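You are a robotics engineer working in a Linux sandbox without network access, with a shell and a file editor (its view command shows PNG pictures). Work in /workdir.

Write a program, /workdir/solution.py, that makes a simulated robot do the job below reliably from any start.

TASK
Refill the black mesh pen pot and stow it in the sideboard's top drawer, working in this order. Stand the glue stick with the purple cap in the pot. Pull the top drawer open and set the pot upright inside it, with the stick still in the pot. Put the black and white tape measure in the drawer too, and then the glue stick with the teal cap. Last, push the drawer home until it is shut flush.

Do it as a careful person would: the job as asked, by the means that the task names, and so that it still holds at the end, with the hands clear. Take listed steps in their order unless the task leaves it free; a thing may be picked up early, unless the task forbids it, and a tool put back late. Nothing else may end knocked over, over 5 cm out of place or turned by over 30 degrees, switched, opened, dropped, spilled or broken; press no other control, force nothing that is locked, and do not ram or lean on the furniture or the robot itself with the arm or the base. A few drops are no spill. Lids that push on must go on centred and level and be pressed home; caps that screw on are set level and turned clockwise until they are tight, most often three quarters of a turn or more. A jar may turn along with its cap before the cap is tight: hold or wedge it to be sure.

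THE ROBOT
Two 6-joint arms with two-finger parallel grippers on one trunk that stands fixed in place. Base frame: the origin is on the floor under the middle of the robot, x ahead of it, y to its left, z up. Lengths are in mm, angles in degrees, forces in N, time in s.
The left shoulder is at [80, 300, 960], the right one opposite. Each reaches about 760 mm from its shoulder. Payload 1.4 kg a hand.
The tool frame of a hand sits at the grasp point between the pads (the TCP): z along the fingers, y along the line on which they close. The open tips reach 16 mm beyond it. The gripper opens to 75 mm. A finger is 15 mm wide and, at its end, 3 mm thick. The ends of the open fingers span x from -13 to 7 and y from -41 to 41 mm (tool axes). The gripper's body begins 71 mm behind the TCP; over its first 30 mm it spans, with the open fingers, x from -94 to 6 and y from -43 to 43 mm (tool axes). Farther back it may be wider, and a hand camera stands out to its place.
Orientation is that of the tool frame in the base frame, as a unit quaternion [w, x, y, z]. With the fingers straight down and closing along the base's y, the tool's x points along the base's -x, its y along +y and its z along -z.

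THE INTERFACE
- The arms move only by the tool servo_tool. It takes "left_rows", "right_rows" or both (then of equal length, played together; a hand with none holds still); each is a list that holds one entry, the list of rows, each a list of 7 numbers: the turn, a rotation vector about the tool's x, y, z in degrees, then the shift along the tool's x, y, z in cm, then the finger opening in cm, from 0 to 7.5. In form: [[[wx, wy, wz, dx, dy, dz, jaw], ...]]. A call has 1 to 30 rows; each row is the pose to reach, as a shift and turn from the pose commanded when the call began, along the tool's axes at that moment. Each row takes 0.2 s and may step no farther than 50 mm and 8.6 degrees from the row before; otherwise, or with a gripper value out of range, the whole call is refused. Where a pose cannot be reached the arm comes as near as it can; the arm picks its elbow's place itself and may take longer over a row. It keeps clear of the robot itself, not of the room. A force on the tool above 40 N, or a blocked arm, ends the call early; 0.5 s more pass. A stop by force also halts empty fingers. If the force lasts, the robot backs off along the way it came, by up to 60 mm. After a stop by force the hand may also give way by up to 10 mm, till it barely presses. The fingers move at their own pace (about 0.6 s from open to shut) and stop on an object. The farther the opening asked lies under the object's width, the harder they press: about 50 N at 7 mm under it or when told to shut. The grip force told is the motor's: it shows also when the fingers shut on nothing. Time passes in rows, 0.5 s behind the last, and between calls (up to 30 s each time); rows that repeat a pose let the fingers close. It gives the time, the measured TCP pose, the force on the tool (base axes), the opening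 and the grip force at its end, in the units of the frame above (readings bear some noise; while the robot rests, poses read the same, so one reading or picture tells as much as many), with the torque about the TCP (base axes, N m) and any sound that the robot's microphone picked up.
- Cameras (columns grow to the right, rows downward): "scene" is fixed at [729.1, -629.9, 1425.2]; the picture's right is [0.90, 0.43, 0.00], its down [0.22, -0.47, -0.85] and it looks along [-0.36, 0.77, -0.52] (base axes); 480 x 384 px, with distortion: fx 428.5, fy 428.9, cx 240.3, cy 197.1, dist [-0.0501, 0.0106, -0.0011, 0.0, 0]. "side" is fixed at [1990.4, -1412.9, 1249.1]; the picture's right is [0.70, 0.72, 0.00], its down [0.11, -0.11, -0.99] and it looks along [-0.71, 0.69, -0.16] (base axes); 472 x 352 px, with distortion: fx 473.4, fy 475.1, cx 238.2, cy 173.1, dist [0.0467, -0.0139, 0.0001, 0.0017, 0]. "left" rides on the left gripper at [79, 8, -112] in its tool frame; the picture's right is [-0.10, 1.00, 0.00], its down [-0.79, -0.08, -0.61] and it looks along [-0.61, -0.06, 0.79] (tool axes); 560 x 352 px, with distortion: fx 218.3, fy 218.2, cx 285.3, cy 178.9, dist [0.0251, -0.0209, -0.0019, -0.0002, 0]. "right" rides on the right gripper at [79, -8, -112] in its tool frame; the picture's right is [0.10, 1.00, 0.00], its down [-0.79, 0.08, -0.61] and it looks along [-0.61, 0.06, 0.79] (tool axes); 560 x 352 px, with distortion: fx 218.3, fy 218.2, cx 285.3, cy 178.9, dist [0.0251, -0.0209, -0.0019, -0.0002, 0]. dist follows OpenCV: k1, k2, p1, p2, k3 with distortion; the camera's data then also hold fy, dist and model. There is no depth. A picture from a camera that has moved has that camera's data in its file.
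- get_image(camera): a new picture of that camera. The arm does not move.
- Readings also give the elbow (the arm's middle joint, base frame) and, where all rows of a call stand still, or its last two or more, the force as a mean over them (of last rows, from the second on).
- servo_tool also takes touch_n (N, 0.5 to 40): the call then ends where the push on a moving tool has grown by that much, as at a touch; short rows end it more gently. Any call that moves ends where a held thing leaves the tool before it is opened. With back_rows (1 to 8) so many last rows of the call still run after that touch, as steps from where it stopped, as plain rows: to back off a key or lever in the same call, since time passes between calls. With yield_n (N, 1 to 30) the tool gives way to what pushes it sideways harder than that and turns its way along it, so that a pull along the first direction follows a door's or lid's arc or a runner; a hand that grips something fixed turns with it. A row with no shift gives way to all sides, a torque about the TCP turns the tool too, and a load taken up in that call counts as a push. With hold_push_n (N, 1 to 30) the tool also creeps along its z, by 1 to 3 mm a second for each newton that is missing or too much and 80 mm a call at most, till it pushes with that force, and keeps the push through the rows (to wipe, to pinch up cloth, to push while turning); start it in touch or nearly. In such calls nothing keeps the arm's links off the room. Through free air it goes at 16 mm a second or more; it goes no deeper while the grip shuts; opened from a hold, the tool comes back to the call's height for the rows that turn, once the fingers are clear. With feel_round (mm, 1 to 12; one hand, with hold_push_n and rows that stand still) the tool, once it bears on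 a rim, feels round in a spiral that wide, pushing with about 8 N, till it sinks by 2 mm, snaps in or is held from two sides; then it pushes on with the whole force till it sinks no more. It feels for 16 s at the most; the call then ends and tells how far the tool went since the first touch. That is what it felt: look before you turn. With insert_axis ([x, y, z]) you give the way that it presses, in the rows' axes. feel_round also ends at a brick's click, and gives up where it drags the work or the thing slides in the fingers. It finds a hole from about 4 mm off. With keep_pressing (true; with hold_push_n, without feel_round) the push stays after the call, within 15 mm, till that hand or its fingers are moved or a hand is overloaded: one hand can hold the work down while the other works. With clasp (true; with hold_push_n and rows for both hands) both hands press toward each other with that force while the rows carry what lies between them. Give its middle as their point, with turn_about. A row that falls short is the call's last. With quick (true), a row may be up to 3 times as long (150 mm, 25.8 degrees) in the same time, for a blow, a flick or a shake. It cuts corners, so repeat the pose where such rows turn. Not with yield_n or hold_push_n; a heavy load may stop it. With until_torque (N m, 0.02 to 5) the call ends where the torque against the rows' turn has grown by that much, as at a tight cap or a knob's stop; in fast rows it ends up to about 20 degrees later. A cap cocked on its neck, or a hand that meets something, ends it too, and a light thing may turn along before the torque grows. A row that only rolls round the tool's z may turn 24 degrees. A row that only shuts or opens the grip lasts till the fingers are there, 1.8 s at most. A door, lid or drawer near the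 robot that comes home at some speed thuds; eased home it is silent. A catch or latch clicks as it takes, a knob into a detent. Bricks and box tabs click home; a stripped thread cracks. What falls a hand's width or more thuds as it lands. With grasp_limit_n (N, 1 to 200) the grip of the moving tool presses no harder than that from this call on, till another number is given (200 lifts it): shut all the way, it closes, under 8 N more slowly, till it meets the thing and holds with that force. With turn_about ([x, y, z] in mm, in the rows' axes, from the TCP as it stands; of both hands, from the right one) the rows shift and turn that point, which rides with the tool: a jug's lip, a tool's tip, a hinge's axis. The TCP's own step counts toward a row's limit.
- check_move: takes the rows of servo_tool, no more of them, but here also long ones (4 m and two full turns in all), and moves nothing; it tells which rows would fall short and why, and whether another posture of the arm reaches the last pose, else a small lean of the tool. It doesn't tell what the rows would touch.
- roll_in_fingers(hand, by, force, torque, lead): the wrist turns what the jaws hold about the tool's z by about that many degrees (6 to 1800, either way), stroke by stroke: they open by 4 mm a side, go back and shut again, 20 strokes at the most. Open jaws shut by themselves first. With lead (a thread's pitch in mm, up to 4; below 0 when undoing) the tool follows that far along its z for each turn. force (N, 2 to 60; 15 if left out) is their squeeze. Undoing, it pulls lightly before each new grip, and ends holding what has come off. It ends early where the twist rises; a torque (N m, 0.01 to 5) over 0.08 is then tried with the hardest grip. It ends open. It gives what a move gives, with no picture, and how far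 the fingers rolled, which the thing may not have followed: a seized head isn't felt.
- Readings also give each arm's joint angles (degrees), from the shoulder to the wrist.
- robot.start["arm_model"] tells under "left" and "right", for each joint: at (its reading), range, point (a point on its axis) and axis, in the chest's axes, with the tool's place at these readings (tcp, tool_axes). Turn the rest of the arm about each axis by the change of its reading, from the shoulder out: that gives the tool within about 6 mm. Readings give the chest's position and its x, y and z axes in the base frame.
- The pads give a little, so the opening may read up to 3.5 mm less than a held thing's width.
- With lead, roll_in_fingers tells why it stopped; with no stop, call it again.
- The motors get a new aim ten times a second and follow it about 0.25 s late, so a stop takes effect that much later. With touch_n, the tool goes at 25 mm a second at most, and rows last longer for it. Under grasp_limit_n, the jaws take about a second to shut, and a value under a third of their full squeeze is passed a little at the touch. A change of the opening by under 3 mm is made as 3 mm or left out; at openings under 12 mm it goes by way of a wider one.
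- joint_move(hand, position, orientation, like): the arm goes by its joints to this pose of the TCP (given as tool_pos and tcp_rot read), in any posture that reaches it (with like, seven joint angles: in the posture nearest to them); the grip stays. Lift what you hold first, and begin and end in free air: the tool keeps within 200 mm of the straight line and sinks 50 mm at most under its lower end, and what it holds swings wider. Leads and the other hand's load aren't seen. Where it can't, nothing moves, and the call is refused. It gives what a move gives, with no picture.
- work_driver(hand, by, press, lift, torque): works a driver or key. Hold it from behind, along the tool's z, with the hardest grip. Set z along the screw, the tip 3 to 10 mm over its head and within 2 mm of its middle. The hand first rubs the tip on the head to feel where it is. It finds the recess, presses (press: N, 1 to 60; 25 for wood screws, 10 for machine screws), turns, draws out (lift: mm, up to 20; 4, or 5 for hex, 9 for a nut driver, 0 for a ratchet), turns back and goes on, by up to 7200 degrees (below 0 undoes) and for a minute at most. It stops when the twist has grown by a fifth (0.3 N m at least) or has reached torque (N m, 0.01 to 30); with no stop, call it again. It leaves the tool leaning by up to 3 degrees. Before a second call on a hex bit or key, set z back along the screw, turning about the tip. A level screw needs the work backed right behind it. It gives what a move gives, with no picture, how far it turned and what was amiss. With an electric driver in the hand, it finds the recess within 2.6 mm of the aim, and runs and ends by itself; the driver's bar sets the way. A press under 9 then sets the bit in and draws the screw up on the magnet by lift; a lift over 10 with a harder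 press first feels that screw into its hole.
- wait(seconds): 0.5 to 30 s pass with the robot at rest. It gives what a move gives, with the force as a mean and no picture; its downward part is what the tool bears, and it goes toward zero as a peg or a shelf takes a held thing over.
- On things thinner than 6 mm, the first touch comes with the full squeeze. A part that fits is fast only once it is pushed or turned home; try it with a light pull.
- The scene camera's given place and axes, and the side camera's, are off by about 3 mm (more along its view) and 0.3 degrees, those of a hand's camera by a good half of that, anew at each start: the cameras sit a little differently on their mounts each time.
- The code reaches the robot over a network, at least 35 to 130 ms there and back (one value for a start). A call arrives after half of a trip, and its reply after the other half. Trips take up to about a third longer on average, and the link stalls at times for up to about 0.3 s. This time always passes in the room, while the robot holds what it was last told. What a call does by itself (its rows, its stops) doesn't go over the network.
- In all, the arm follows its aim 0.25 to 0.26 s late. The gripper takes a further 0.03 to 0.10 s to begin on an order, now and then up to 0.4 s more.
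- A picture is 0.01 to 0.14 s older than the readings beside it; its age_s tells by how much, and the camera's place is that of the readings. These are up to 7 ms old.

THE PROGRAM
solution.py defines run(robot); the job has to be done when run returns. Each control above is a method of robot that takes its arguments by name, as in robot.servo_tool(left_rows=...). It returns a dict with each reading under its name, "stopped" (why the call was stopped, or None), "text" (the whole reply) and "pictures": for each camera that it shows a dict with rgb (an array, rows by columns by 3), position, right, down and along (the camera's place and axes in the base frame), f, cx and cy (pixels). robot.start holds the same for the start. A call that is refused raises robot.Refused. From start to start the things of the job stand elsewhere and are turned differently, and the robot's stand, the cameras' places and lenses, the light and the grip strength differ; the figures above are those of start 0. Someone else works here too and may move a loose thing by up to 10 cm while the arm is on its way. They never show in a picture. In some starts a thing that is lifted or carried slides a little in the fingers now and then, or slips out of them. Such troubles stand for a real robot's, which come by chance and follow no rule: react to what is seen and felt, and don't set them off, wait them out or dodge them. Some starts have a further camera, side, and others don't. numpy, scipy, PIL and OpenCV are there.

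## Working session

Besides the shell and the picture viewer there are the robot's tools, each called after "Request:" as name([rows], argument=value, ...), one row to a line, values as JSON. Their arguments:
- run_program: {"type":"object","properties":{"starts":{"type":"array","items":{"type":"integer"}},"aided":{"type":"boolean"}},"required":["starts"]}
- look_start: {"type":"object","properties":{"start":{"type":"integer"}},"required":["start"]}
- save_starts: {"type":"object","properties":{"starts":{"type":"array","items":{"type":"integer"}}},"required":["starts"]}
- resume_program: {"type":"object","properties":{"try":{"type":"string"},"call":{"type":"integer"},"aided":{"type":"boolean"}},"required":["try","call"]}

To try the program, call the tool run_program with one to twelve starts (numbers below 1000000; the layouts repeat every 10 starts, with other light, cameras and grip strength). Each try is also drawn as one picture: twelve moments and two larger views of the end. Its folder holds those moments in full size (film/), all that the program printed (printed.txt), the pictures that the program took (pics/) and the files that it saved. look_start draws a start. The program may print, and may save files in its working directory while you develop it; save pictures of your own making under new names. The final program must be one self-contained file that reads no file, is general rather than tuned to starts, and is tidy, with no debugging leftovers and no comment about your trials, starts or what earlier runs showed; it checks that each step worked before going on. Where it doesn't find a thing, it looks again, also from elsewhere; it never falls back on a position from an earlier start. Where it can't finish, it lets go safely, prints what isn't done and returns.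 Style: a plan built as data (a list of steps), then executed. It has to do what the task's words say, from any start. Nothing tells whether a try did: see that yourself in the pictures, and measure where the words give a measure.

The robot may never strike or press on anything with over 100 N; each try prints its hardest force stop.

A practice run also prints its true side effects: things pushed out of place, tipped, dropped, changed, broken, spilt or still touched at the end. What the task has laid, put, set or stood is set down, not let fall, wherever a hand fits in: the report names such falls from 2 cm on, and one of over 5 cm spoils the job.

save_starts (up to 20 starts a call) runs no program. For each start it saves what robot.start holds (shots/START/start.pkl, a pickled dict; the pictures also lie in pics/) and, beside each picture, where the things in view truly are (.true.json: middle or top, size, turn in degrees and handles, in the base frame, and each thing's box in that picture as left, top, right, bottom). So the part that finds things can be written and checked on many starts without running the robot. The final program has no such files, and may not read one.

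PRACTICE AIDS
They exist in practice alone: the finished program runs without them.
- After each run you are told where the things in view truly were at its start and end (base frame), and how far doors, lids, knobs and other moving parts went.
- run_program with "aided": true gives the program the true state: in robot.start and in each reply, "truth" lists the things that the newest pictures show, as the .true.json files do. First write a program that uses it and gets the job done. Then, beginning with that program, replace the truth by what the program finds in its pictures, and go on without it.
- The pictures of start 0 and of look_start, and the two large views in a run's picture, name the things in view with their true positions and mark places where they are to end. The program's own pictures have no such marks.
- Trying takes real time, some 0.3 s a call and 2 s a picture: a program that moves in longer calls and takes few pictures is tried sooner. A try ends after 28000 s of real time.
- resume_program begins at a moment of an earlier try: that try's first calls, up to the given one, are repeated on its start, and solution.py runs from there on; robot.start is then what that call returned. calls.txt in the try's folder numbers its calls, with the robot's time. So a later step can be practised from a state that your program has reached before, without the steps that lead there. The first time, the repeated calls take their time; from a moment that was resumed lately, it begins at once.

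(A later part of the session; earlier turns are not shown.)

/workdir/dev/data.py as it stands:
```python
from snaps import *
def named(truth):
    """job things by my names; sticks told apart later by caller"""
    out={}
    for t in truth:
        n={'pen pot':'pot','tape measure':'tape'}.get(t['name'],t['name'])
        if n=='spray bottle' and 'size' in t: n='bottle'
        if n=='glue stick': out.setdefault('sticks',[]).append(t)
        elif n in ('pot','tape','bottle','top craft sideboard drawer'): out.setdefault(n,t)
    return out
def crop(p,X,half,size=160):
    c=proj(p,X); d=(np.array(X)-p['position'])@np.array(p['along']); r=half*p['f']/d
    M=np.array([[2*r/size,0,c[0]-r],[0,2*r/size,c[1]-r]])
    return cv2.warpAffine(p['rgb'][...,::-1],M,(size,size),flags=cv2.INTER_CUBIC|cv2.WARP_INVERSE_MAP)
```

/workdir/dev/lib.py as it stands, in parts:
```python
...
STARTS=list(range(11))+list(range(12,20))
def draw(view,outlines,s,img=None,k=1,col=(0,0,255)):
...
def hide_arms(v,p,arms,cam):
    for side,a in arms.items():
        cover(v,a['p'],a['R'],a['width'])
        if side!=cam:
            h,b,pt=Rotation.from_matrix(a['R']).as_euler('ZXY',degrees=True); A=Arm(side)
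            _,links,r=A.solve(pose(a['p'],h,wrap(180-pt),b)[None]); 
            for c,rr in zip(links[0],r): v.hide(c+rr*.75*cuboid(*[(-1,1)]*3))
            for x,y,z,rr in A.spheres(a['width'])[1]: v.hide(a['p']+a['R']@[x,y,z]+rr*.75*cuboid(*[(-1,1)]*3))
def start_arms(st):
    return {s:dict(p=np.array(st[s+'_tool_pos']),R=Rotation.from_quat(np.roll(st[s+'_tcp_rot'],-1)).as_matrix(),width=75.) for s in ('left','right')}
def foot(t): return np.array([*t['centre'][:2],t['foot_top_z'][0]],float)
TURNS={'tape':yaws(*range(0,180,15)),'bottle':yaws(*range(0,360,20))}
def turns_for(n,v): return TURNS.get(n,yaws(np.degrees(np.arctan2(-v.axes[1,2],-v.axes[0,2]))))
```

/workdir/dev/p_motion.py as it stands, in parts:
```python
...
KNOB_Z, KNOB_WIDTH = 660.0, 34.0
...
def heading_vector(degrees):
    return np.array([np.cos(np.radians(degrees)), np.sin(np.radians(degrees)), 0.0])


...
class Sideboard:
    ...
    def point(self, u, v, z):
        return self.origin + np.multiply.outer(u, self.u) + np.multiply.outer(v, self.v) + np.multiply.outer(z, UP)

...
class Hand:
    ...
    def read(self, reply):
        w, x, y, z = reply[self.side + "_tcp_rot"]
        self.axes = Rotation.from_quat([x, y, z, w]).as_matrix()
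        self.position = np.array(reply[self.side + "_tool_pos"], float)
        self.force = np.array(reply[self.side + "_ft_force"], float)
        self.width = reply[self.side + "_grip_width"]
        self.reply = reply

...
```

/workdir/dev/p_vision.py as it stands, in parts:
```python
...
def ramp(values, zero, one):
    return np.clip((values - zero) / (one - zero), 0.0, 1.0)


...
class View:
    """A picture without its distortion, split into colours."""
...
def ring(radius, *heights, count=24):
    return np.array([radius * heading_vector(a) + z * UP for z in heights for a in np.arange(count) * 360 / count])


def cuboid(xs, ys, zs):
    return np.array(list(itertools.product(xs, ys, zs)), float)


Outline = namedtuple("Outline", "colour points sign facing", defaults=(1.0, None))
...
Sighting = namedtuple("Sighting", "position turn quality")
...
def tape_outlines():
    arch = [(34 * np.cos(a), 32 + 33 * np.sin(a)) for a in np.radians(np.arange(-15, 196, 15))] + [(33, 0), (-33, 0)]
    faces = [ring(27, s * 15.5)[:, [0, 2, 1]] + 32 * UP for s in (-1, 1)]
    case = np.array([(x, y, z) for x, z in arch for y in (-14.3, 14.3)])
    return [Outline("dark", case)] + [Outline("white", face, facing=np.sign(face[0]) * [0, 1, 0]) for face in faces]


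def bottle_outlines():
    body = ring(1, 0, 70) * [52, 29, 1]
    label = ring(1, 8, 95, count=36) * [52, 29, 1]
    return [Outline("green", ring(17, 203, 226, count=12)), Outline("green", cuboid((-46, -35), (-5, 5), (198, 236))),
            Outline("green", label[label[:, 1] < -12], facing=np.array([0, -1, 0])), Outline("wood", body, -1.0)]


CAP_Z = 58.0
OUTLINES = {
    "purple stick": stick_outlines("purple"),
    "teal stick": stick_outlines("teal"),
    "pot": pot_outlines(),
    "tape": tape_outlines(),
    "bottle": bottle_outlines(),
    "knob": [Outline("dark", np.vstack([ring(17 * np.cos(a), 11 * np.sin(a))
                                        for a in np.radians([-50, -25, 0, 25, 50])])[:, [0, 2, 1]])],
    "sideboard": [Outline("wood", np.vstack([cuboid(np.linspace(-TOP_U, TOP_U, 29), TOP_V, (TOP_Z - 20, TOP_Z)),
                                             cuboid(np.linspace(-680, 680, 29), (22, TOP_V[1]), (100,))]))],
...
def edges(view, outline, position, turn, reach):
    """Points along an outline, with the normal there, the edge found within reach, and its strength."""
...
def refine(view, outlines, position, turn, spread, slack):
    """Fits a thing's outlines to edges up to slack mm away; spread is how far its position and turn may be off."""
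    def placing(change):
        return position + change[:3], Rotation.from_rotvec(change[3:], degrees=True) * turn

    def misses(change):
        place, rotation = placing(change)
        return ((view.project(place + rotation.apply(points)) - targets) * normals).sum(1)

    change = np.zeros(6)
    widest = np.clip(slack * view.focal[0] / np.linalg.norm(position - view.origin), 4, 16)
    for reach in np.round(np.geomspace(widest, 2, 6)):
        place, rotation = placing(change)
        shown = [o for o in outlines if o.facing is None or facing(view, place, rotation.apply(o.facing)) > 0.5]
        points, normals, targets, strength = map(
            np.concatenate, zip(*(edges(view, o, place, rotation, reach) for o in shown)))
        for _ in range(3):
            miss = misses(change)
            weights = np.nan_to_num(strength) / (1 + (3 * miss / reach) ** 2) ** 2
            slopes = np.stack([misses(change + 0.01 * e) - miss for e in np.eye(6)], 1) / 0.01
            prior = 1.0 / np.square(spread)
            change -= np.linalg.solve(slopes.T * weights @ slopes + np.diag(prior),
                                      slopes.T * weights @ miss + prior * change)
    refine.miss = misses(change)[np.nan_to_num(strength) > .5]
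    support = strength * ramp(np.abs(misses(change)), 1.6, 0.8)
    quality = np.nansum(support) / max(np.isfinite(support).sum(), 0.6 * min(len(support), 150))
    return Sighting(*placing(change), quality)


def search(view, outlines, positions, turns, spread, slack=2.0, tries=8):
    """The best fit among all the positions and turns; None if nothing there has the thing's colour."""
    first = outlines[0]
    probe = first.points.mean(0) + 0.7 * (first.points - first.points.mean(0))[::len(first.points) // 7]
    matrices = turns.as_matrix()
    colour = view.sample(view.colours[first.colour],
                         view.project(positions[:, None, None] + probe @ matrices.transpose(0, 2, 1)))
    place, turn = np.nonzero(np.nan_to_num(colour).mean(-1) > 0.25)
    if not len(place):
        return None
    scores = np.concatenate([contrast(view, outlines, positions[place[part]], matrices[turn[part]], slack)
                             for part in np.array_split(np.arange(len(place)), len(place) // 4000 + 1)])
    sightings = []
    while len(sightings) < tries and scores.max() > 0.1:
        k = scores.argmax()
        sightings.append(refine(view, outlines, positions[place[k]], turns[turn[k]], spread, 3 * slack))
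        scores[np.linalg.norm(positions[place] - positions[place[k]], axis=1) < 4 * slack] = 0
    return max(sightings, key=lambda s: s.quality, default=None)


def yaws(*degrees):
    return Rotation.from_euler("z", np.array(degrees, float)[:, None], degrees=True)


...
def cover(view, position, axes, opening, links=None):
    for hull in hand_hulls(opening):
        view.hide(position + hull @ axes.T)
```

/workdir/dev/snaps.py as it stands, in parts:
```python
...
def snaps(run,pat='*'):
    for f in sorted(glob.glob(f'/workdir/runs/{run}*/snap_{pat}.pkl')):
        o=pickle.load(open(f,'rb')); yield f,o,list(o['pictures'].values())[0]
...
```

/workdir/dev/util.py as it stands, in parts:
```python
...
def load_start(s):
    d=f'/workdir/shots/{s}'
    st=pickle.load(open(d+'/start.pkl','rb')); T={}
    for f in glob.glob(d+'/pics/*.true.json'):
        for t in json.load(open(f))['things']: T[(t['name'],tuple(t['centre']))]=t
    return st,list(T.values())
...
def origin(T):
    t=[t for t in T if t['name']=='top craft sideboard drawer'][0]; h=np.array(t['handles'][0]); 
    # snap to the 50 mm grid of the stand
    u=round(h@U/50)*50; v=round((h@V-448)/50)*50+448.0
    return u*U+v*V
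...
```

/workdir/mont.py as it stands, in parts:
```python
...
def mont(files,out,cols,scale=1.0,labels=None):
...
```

```bash
cd /workdir/dev; python3 - <<'E'
s=open('p_vision.py').read()
a=s.index('        points, normals, targets, strength = map('); b=s.index('        for _ in range(3):\n            miss')
s=s[:a]+'''        found = [edges(view, outline, place, rotation, reach) for outline in shown]
        points, normals, targets, strength = map(np.concatenate, zip(*found))
'''+s[b:]
a=s.index('    refine.miss'); b=s.index('def search(')
s=s[:a]+'''    support = np.nan_to_num(strength * ramp(np.abs(misses(change)), 1.8, 0.9), nan=0.25)
    shares = np.concatenate([np.full(len(part[0]), 1 / len(part[0])) for part in found])
    return Sighting(*placing(change), np.average(support, weights=shares))


'''+s[b:]
s=s.replace("np.nonzero(np.nan_to_num(colour).mean(-1) > 0.25)","np.nonzero(np.nan_to_num(colour, nan=0.3).mean(-1) > 0.25)")
a=s.index('    "knob": [Outline'); b=s.index('    "sideboard": [')
s=s[:a]+'''    "knob": [knob_outline(0, 0)],
    "knobs": [knob_outline(0, 0), knob_outline(0, -236), knob_outline(-265, 0), knob_outline(265, 0)],
'''+s[b:]
s=s.replace('''CAP_Z = 58.0''','''def knob_outline(u, z):
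    head = np.vstack([ring(KNOB_WIDTH / 2 * np.cos(a), 11 * np.sin(a)) for a in np.radians(np.arange(-75, 76, 25))])
    return Outline("dark", head[:, [0, 2, 1]] + [u, 0, z])


CAP_Z = 58.0''')
open('p_vision.py','w').write(s)
E
cat > t_fp.py <<'E'
from lib import *
R={}
for s in STARTS:
    st,T=load_start(s); O=origin(T); N=named(T); N['purple stick'],N['teal stick']=N['sticks']; N['bottle']=dict(centre=O-270*U+361*V,foot_top_z=[800],yaw=-45)
    for cam in ('scene','side'):
        if cam not in st['pictures']: continue
        v=View(st['pictures'][cam]); hide_arms(v,None,start_arms(st),cam); b=Sideboard(O,-45)
        G=cuboid(np.arange(-690,690,6),np.arange(10,430,6),(800,)); P=b.point(*G.T)
        for n in ('purple stick','teal stick','pot','tape','bottle'):
            d=np.linalg.norm(P-foot(N[n]),axis=1)
            q=[search(v,OUTLINES[n],P[m],turns_for(n,v),(30,30,2,1,1,30)) for m in (d<50,d>90)]
            R.setdefault((cam,n),[]).append([int(100*x.quality) if x else 0 for x in q])
for k,v in R.items(): v=np.array(v); print(k,'true',np.sort(v[:,0]),'false',np.sort(v[:,1])[-6:])
E
python3 t_fp.py > /tmp/fp & cat > t_knob.py <<'E'
from lib import *
ims=[];lab=[]
for r in ('005','006'):
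    for f,o,p in snaps(r,'*right*'):
        a=o['arms']['right']; t=named(o['truth']).get('top craft sideboard drawer'); tag=f.split('right_')[-1][:-4]
        if t is None or tag=='pulled' or '_003_' in f: continue
        k=np.array(t['handles'][0],float); v=View(p); cover(v,a['p'],a['R'],a['width']); t0=time.time()
        if tag=='front':
            G=cuboid(range(-300,301,7),(0,),range(-56,57,7)); n='knobs'
            s=search(v,OUTLINES[n],k+G@np.array([U,V,Z]),Rotation.from_euler('ZY',[(-45,x) for x in (-3,0,3)],degrees=True),(30,25,30,4,4,4),slack=5)
        else:
            G=cuboid(range(-40,41,5),(-20,0,20),range(-40,41,5)); n='knob'
            s=search(v,OUTLINES[n],k+G@np.array([U,V,Z]),yaws(-45),(30,30,30,1,1,1),slack=3)
        e=s.position-k; print(f.split('/')[-2][4:],tag.ljust(13),'q%.2f'%s.quality,'err u %5.1f v %5.1f z %5.1f'%(e@U,e@V,e@Z),(yaws(45)[0]*s.turn).as_rotvec(degrees=True),'tool',(s.position-a['p'])@a['R'],'w',a['width'])
        if 'start4' in f or tag=='front': ims.append(draw(v,OUTLINES[n],s)); lab.append(tag)
mont(ims[:12],'/workdir/view/a.png',4,.7,lab)
E
python3 t_knob.py; wait; cat /tmp/fp
```

```text
start2 front         q0.80 err u -13.9 v  13.7 z  -0.5 [-4.   0.5  2.6] tool [-89.1  16.2 238.3] w 59.9
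start2 knob          q1.00 err u  -3.3 v   2.7 z   4.1 [-0.  0. -0.] tool [-36.4   3.2  63.6] w 59.9
start2 at-knob       q0.70 err u   0.7 v   2.7 z   3.4 [-0. -0.  0.] tool [-2.9 -0.5  4. ] w 59.9
start2 held-knob     q0.50 err u   0.7 v   2.6 z   3.4 [ 0. -0.  0.] tool [-2.7 -0.6  3.8] w 34.3
start2 knob-open     q1.00 err u  -2.8 v   3.2 z   1.2 [ 0.1 -0.   0.2] tool [32.5  3.3 44.1] w 60.2
start2 at-knob-open  q0.76 err u  -2.3 v   1.4 z   0.7 [ 0. -0.  0.] tool [0.4 2.  4.5] w 60.2
start2 push          q0.45 err u   0.8 v   3.1 z   2.5 [-0. -0.  0.] tool [ 1.5 -0.7  3.6] w 34.3
start2 push          q0.46 err u   0.7 v   3.5 z   2.5 [-0.  0.  0.] tool [ 1.5 -0.6  3.6] w 34.3
start2 push          q0.46 err u   0.4 v   2.9 z   2.7 [-0.  0.  0.] tool [ 1.5 -0.6  3.5] w 34.3
start2 push          q0.46 err u   1.1 v   3.7 z   2.7 [-0. -0.  0.] tool [ 1.3 -0.8  3.7] w 34.3
start2 push          q0.46 err u   0.4 v   3.3 z   2.4 [-0. -0. -0.] tool [ 1.4 -0.5  3.5] w 34.3
start2 push          q0.45 err u   0.2 v   3.5 z   2.3 [-0. -0.  0.] tool [ 1.2 -0.6  3.3] w 34.3
start2 push          q0.44 err u  -0.6 v   3.2 z   3.2 [ 0. -0. -0.] tool [ 1.4 -1.   3.5] w 34.3
start2 push          q0.43 err u   0.2 v   3.4 z   3.1 [-0.  0. -0.] tool [ 1.4 -1.4  3.6] w 34.3
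start2 knob          q1.00 err u  -3.5 v   3.2 z   4.8 [-0.  0.  0.] tool [-46.    2.5  60.8] w 60.2
start3 front         q0.94 err u -18.4 v  17.7 z  28.5 [3.8 0.2 1.9] tool [-119.2   23.1  220.8] w 65.9
start3 knob          q0.99 err u -10.1 v  -9.3 z  22.4 [ 0.1 -0.   0.1] tool [-45.7  17.8  44.8] w 65.9
start3 knob          q0.73 err u -12.2 v  -7.2 z  19.7 [ 0.1 -0.   0. ] tool [-22.9  20.7  15.1] w 65.9
start3 at-knob       q0.62 err u -11.5 v  -4.8 z  18.1 [ 0.1  0.  -0. ] tool [-20.9  22.8   7.8] w 66.1
start3 held-knob     q0.25 err u -30.0 v  20.0 z  30.0 [0. 0. 0.] tool [-37.7  27.6  28.2] w 0.0
start3 knob-open     q1.00 err u -11.3 v  -7.5 z  29.8 [ 0. -0.  0.] tool [-128.3   29.5  263.6] w 65.9
start3 at-knob-open  q1.00 err u -16.0 v  -6.2 z  33.5 [ 0. -0.  0.] tool [-167.8    9.6  225.8] w 65.9
start3 knob          q1.00 err u  -9.7 v  -7.3 z  23.3 [ 0.1 -0.   0. ] tool [-42.3 -14.3  33. ] w 66.4
start4 front         q0.93 err u   0.7 v  18.1 z   9.4 [ 0.9 -0.9 -0.3] tool [-106.4    1.   234.1] w 65.9
start4 knob          q1.00 err u  -1.2 v   1.2 z   7.7 [0. 0. 0.] tool [-42.9   0.2  56.6] w 65.9
start4 knob          q0.99 err u  -5.2 v   2.2 z   7.2 [0.1 0.  0.1] tool [-21.7   6.   25.5] w 65.9
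start4 at-knob       q0.58 err u  -5.9 v   2.4 z   6.7 [0.1 0.  0. ] tool [-3.4  7.7  4.3] w 65.9
start4 held-knob     q0.48 err u  -2.8 v   2.6 z   6.5 [ 0. -0. -0.] tool [-4.8 -2.7  1.4] w 34.3
start4 knob-open     q1.00 err u   1.4 v  -1.2 z  -2.6 [ 0.1  0.  -0. ] tool [24.1 24.5 51.1] w 65.9
start4 at-knob-open  q1.00 err u  -1.7 v  -1.9 z  -0.4 [ 0.1 -0.   0.1] tool [-15.9   2.1  12.1] w 65.9
start4 knob          q1.00 err u  -0.9 v   1.2 z   8.5 [0. 0. 0.] tool [-53.1   4.6  53.4] w 65.5
start6 front         q0.89 err u  -7.2 v  13.8 z   3.8 [-0.1 -0.7  0.9] tool [-90.1   7.1 234.5] w 66.0
start6 knob          q0.96 err u  -7.1 v   2.1 z   7.7 [0. 0. 0.] tool [-42.8   5.   59.3] w 66.0
start6 knob          q0.99 err u -10.6 v   2.3 z   7.3 [0.1 0.  0.1] tool [-19.9   9.6  28.2] w 66.0
start6 at-knob       q0.54 err u -11.0 v   3.0 z   7.3 [ 0.1  0.  -0. ] tool [-4.8 13.3  5.9] w 66.0
start6 held-knob     q0.53 err u  -7.2 v   3.5 z   7.1 [ 0. -0. -0.] tool [-5.1  1.4  3.5] w 34.5
start6 knob-open     q1.00 err u  -4.9 v   1.9 z   0.4 [ 0. -0.  0.] tool [24.4 30.1 54.5] w 65.8
start6 at-knob-open  q1.00 err u  -7.7 v   0.8 z   2.9 [0.1 0.  0.1] tool [-12.6   8.3  16.2] w 65.8
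start6 knob          q0.68 err u  -6.6 v   3.4 z   8.7 [ 0.  0. -0.] tool [-22.9 -27.3  28.2] w 65.5
start7 front         q0.80 err u   0.4 v   4.3 z -25.0 [-0.9 -1.7  3.2] tool [-73.3   1.  248.4] w 66.0
start7 knob          q0.83 err u   9.3 v   2.3 z -12.5 [-0.  0. -0.] tool [-32.3 -20.7  61.8] w 66.0
start7 knob          q0.97 err u   6.6 v   4.1 z -11.3 [-0. -0. -0.] tool [-15.1 -13.2  31.5] w 66.0
start7 at-knob       q0.88 err u   8.3 v   6.7 z -10.3 [ 0. -0. -0.] tool [ -8.1 -11.3   7.7] w 66.0
start7 held-knob     q0.62 err u   6.9 v   6.4 z -10.4 [-0. -0.  0.] tool [-8.  -1.8  9.6] w 33.5
start7 knob-open     q1.00 err u   6.9 v  -1.7 z -12.5 [0.  0.  0.1] tool [32.9 14.3 52. ] w 65.8
start7 at-knob-open  q0.83 err u   6.1 v   1.7 z -13.0 [ 0.  0. -0.] tool [ -7.2 -14.   15.4] w 65.8
start7 knob          q0.85 err u   8.4 v   4.8 z -10.8 [0. 0. 0.] tool [-50.9 -21.   55.9] w 66.6
('scene', 'purple stick') true [80 81 82 82 82 84 85 85 85 85 85 86 86 86 87 88 88 88 89] false [34 34 34 35 35 35]
('scene', 'teal stick') true [35 50 68 69 71 74 77 78 79 80 81 83 86 86 86 86 87 88 88] false [30 31 33 33 35 38]
('scene', 'pot') true [ 76  78  78  79  79  81  85  90  91  92  93  94  96  96  96  96  99  99 100] false [28 29 31 31 32 34]
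('scene', 'tape') true [ 41  79  85  88  90  92  92  93  94  95  95  95  95  95  97  97  97 100 100] false [58 59 63 64 74 85]
('scene', 'bottle') true [37 37 45 45 53 53 55 55 56 57 57 58 60 61 62 65 65 66 68] false [41 41 42 43 45 49]
('side', 'purple stick') true [43 60 60 68 72 72 76 78 78 80 81 82 82 86 88 91 92 99 99] false [41 42 42 46 49 55]
('side', 'teal stick') true [ 0 65 68 68 69 74 74 75 76 77 77 81 82 84 85 86 87 87 90] false [36 39 41 47 53 70]
('side', 'pot') true [ 19  27  51  59  64  81  89  90  92  93  93  93  94  94  94  95  95  99 100] false [34 34 35 38 40 41]
('side', 'tape') true [ 31  37  52  78  80  81  82  83  84  85  89  89  94  95  96  97  97  99 100] false [56 58 71 81 84 85]
('side', 'bottle') true [38 50 52 54 56 57 58 58 59 60 60 64 64 65 66 66 70 73 75] false [56 57 57 57 62 78]
```

```bash
cd /workdir/dev; python3 - <<'E'
s=open('p_vision.py').read()
a=s.index('    return [Outline("dark", case)]'); b=s.index('def bottle_outlines')
s=s[:a]+'''    button = np.array([(35 * np.cos(a), y, 32 + 35 * np.sin(a)) for a in np.radians([BA, (BA+BB)/2, BB]) for y in (-7, 7)])
    labels = [Outline("white", face, facing=np.sign(face[0]) * [0, 1, 0]) for face in faces]
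    return [Outline("dark", case), Outline("white", button, facing=np.array([0.55, 0, 0.83])), *labels]

BA,BB=42,72
'''+s[b:]
open('p_vision.py','w').write(s)
E
sed -i "s/'tape':yaws(\*range(0,180,15))/'tape':yaws(*range(0,360,15))/" lib.py
cat > t_btn.py <<'E'
from lib import *
import lib
D=[]
for r in ('005','006'):
    for f,o,p in snaps(r,'*left*'):
        if not any(k in f for k in ('look-tape','over-tape','survey')): continue
        N=named(o['truth']); a=o['arms']['left']
        if 'tape' not in N: continue
        t=N['tape']; v=View(p); cover(v,a['p'],a['R'],a['width'])
        ss=[search(v,OUTLINES['tape'][:1]+OUTLINES['tape'][2:],foot(t)+cuboid(range(-50,51,5),range(-50,51,5),(-10,0,10)),yaws(t['yaw']+k),(30,30,10,3,3,30),slack=3) for k in (0,180)]
        if ss[0] and ss[1] and ss[0].quality>.7: D.append((v,ss))
print(len(D))
for ba,bb in ((30,60),(36,66),(42,72),(48,78),(54,84),(45,78),(48,74)):
    lib.BA,lib.BB=ba,bb; o=tape_outlines()
    print(ba,bb,np.mean([max(refine(v,o,s.position,s.turn,(30,30,10,3,3,30),6).quality for s in ss) for v,ss in D]))
E
python3 t_btn.py
```

```text
18
30 60 0.8529032375138952
36 66 0.8522528288989751
42 72 0.8001295334175431
48 78 0.7637963653427586
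54 84 0.7335236917416769
45 78 0.7700024944818703
48 74 0.779538576453159
```

```bash
cd /workdir/dev; sed -i 's/BA,BB=42,72/BA,BB=34,62/' p_vision.py; sed -i "s/for cam in ('scene','side')/for cam in ('scene',)/; s/for n in ('purple stick','teal stick','pot','tape','bottle')/for n in ('tape',)/" t_fp.py; python3 t_fp.py &
cat > t_in.py <<'E'
from lib import *
ims=[];lab=[]
lean=Rotation.concatenate([yaws(0)]+[Rotation.from_rotvec([30*heading_vector(a)],degrees=True) for a in range(0,360,45)])
for r in ('005','006_start4','006_start6','006_start7'):
    for f,o,p in snaps(r,'*left*'):
        tag=f.split('left_')[-1][:-4]
        if not any(k in tag for k in ('placed-teal','placed-pot','look-pot','over-pot','left-')): continue
        N=named(o['truth']); a=o['arms']['left']; v=View(p); cover(v,a['p'],a['R'],a['width']); img=draw(v,None,None); txt=''
        for n in ('pot','tape','purple stick','teal stick'):
            T=N.get('sticks',[]) if 'stick' in n else [N[n]] if n in N else []
            if 'stick' in n and 'pot' in N: T=[t for t in T if (np.linalg.norm(foot(t)-foot(N['pot']))<40)==(n[0]=='p')]
            if not T or (foot(T[0])[2]>700 and n[0]=='t'): continue
            ol=OUTLINES[n][:1] if 'stick' in n else OUTLINES[n]
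            s=search(v,ol,foot(T[0])+cuboid(range(-50,51,5),range(-50,51,5),(-10,0,10)),turns_for(n,v),(30,30,10,3,3,30),slack=3)
            txt+=' | %s %s'%(n[:4],'none' if s is None else 'q%.2f %s'%(s.quality,np.round(s.position-foot(T[0])))); draw(v,ol,s,img)
        print(r[-1],tag[:14].ljust(14),txt)
        if 'placed-teal' in tag: ims.append(cv2.resize(img[:200,150:410],None,fx=1.7,fy=1.7)); lab.append(tag)
mont(ims,'/workdir/view/a.png',4,1,lab)
E
python3 t_in.py; wait
```

```text
5 left-purple-st  | pot q0.53 [-14.   1.  -5.] | purp q0.98 [-8.  2. -8.]
5 look-pot        | pot q0.71 [-17.   6.  -6.] | purp q0.99 [ -9.   9. -12.]
5 over-pot        | pot q0.62 [-14.   6.  -4.] | purp q0.91 [-7.  9. -9.]
5 left-pot        | pot q0.53 [-7. 18. -5.] | purp q0.81 [-5. 13. -3.]
5 placed-pot      | pot q0.40 [-18.  26.   1.] | purp q0.62 [-22.  27.   8.]
5 left-tape       | pot q0.48 [ -4.  10. -28.] | tape q0.37 [-14.  20.  -5.] | purp q0.43 [-28.  26. -12.]
5 left-teal-stic  | pot q0.47 [-15.  12. -25.] | tape q0.62 [-31.  19.  18.] | purp q0.76 [-10.  13. -23.] | teal q0.60 [-3.  9. -4.]
5 placed-teal-st  | pot q0.55 [-39.  25. -17.] | tape q0.86 [-40.  29.  13.] | purp q1.00 [-36.  26. -10.] | teal q0.69 [-25.  20.  -6.]
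4 left-purple-st  | pot q0.54 [ -0. -14.   9.] | purp q0.61 [ 39. -25. -13.]
4 look-pot        | pot q0.62 [ 3. -6. 11.] | purp q0.59 [ 9. -8. 12.]
4 over-pot        | pot q0.58 [ 3. -9.  9.] | purp q0.58 [ 4. -9. 13.]
4 left-pot        | pot q0.38 [  7. -22.   6.] | purp q0.83 [  4. -20.   7.]
4 placed-pot      | pot q0.37 [ 13. -35.  -9.] | purp q0.25 [-50. -50. -10.]
4 left-tape       | pot q0.38 [  8. -18. -10.] | tape q0.75 [-6. -6. 18.] | purp q0.58 [  8. -13.   4.]
4 left-teal-stic  | pot q0.57 [ 9. -9. 12.] | tape q0.65 [ 22. -13. -18.] | purp q0.89 [ 5. -5. 14.] | teal q0.43 [ -6. -13.   4.]
4 placed-teal-st  | pot q0.77 [  6. -10.  20.] | tape q0.81 [-2. -7. 23.] | purp q0.96 [ 21. -28.  -8.] | teal q0.67 [  2. -22.  -9.]
6 left-purple-st  | pot q0.61 [-5. -5. -0.] | purp q0.94 [ 1. -5. -6.]
6 look-pot        | pot q0.61 [  3.  -7. -10.] | purp q0.81 [  4.  -4. -10.]
6 over-pot        | pot q0.55 [-3. -4. -7.] | purp q0.69 [  9.   0. -13.]
6 left-pot        | pot q0.42 [-6. -7. -6.] | purp q0.63 [-4. -8. -6.]
6 placed-pot      | pot q0.25 [-50. -50. -10.] | purp q0.25 [-50. -50. -10.]
6 left-tape       | pot q0.44 [-3. -7. -6.] | tape q0.69 [-8.  2. 14.] | purp q0.81 [-1. -6. -5.]
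6 left-teal-stic  | pot q0.36 [-3. -7. -8.] | tape q0.47 [-1. -0. 16.] | purp q0.25 [-50.  50. -10.] | teal q0.52 [-5. -8. -9.]
6 placed-teal-st  | pot q0.51 [-14.  -4.   0.] | tape q0.89 [-18.  -0.   9.] | purp q0.57 [ -3.  -8. -10.] | teal q0.66 [-12.  -8. -10.]
7 left-purple-st  | pot q0.58 [8. 1. 6.] | purp q0.97 [12.  3. -1.]
7 look-pot        | pot q0.77 [5. 5. 6.] | purp q0.70 [14.  4.  3.]
7 over-pot        | pot q0.60 [5. 4. 5.] | purp q0.71 [ 30.  -1. -11.]
7 left-pot        | pot q0.38 [  3. -12.   9.] | purp q0.78 [  7. -14.   4.]
7 placed-pot      | pot q0.35 [ 15. -24. -11.] | purp q0.51 [  4. -13.  11.]
7 left-tape       | pot q0.40 [-1. -9.  8.] | tape q0.59 [ 1. -4.  6.] | purp q0.67 [ 17. -41.   0.]
7 left-teal-stic  | pot q0.53 [  6. -17.   5.] | tape q0.44 [ 10. -13.  -7.] | purp q0.62 [ 42. -49.  -0.] | teal q0.66 [  9. -24. -13.]
7 placed-teal-st  | pot q0.60 [  7. -15.   8.] | tape q0.84 [  1. -11.  13.] | purp q0.97 [  7. -14.   8.] | teal q0.67 [  6. -16.  -9.]
('scene', 'tape') true [ 41  79  85  90  92  93  93  93  93  95  95  95  96  97  97  97  97  99 100] false [58 59 61 63 74 85]
```

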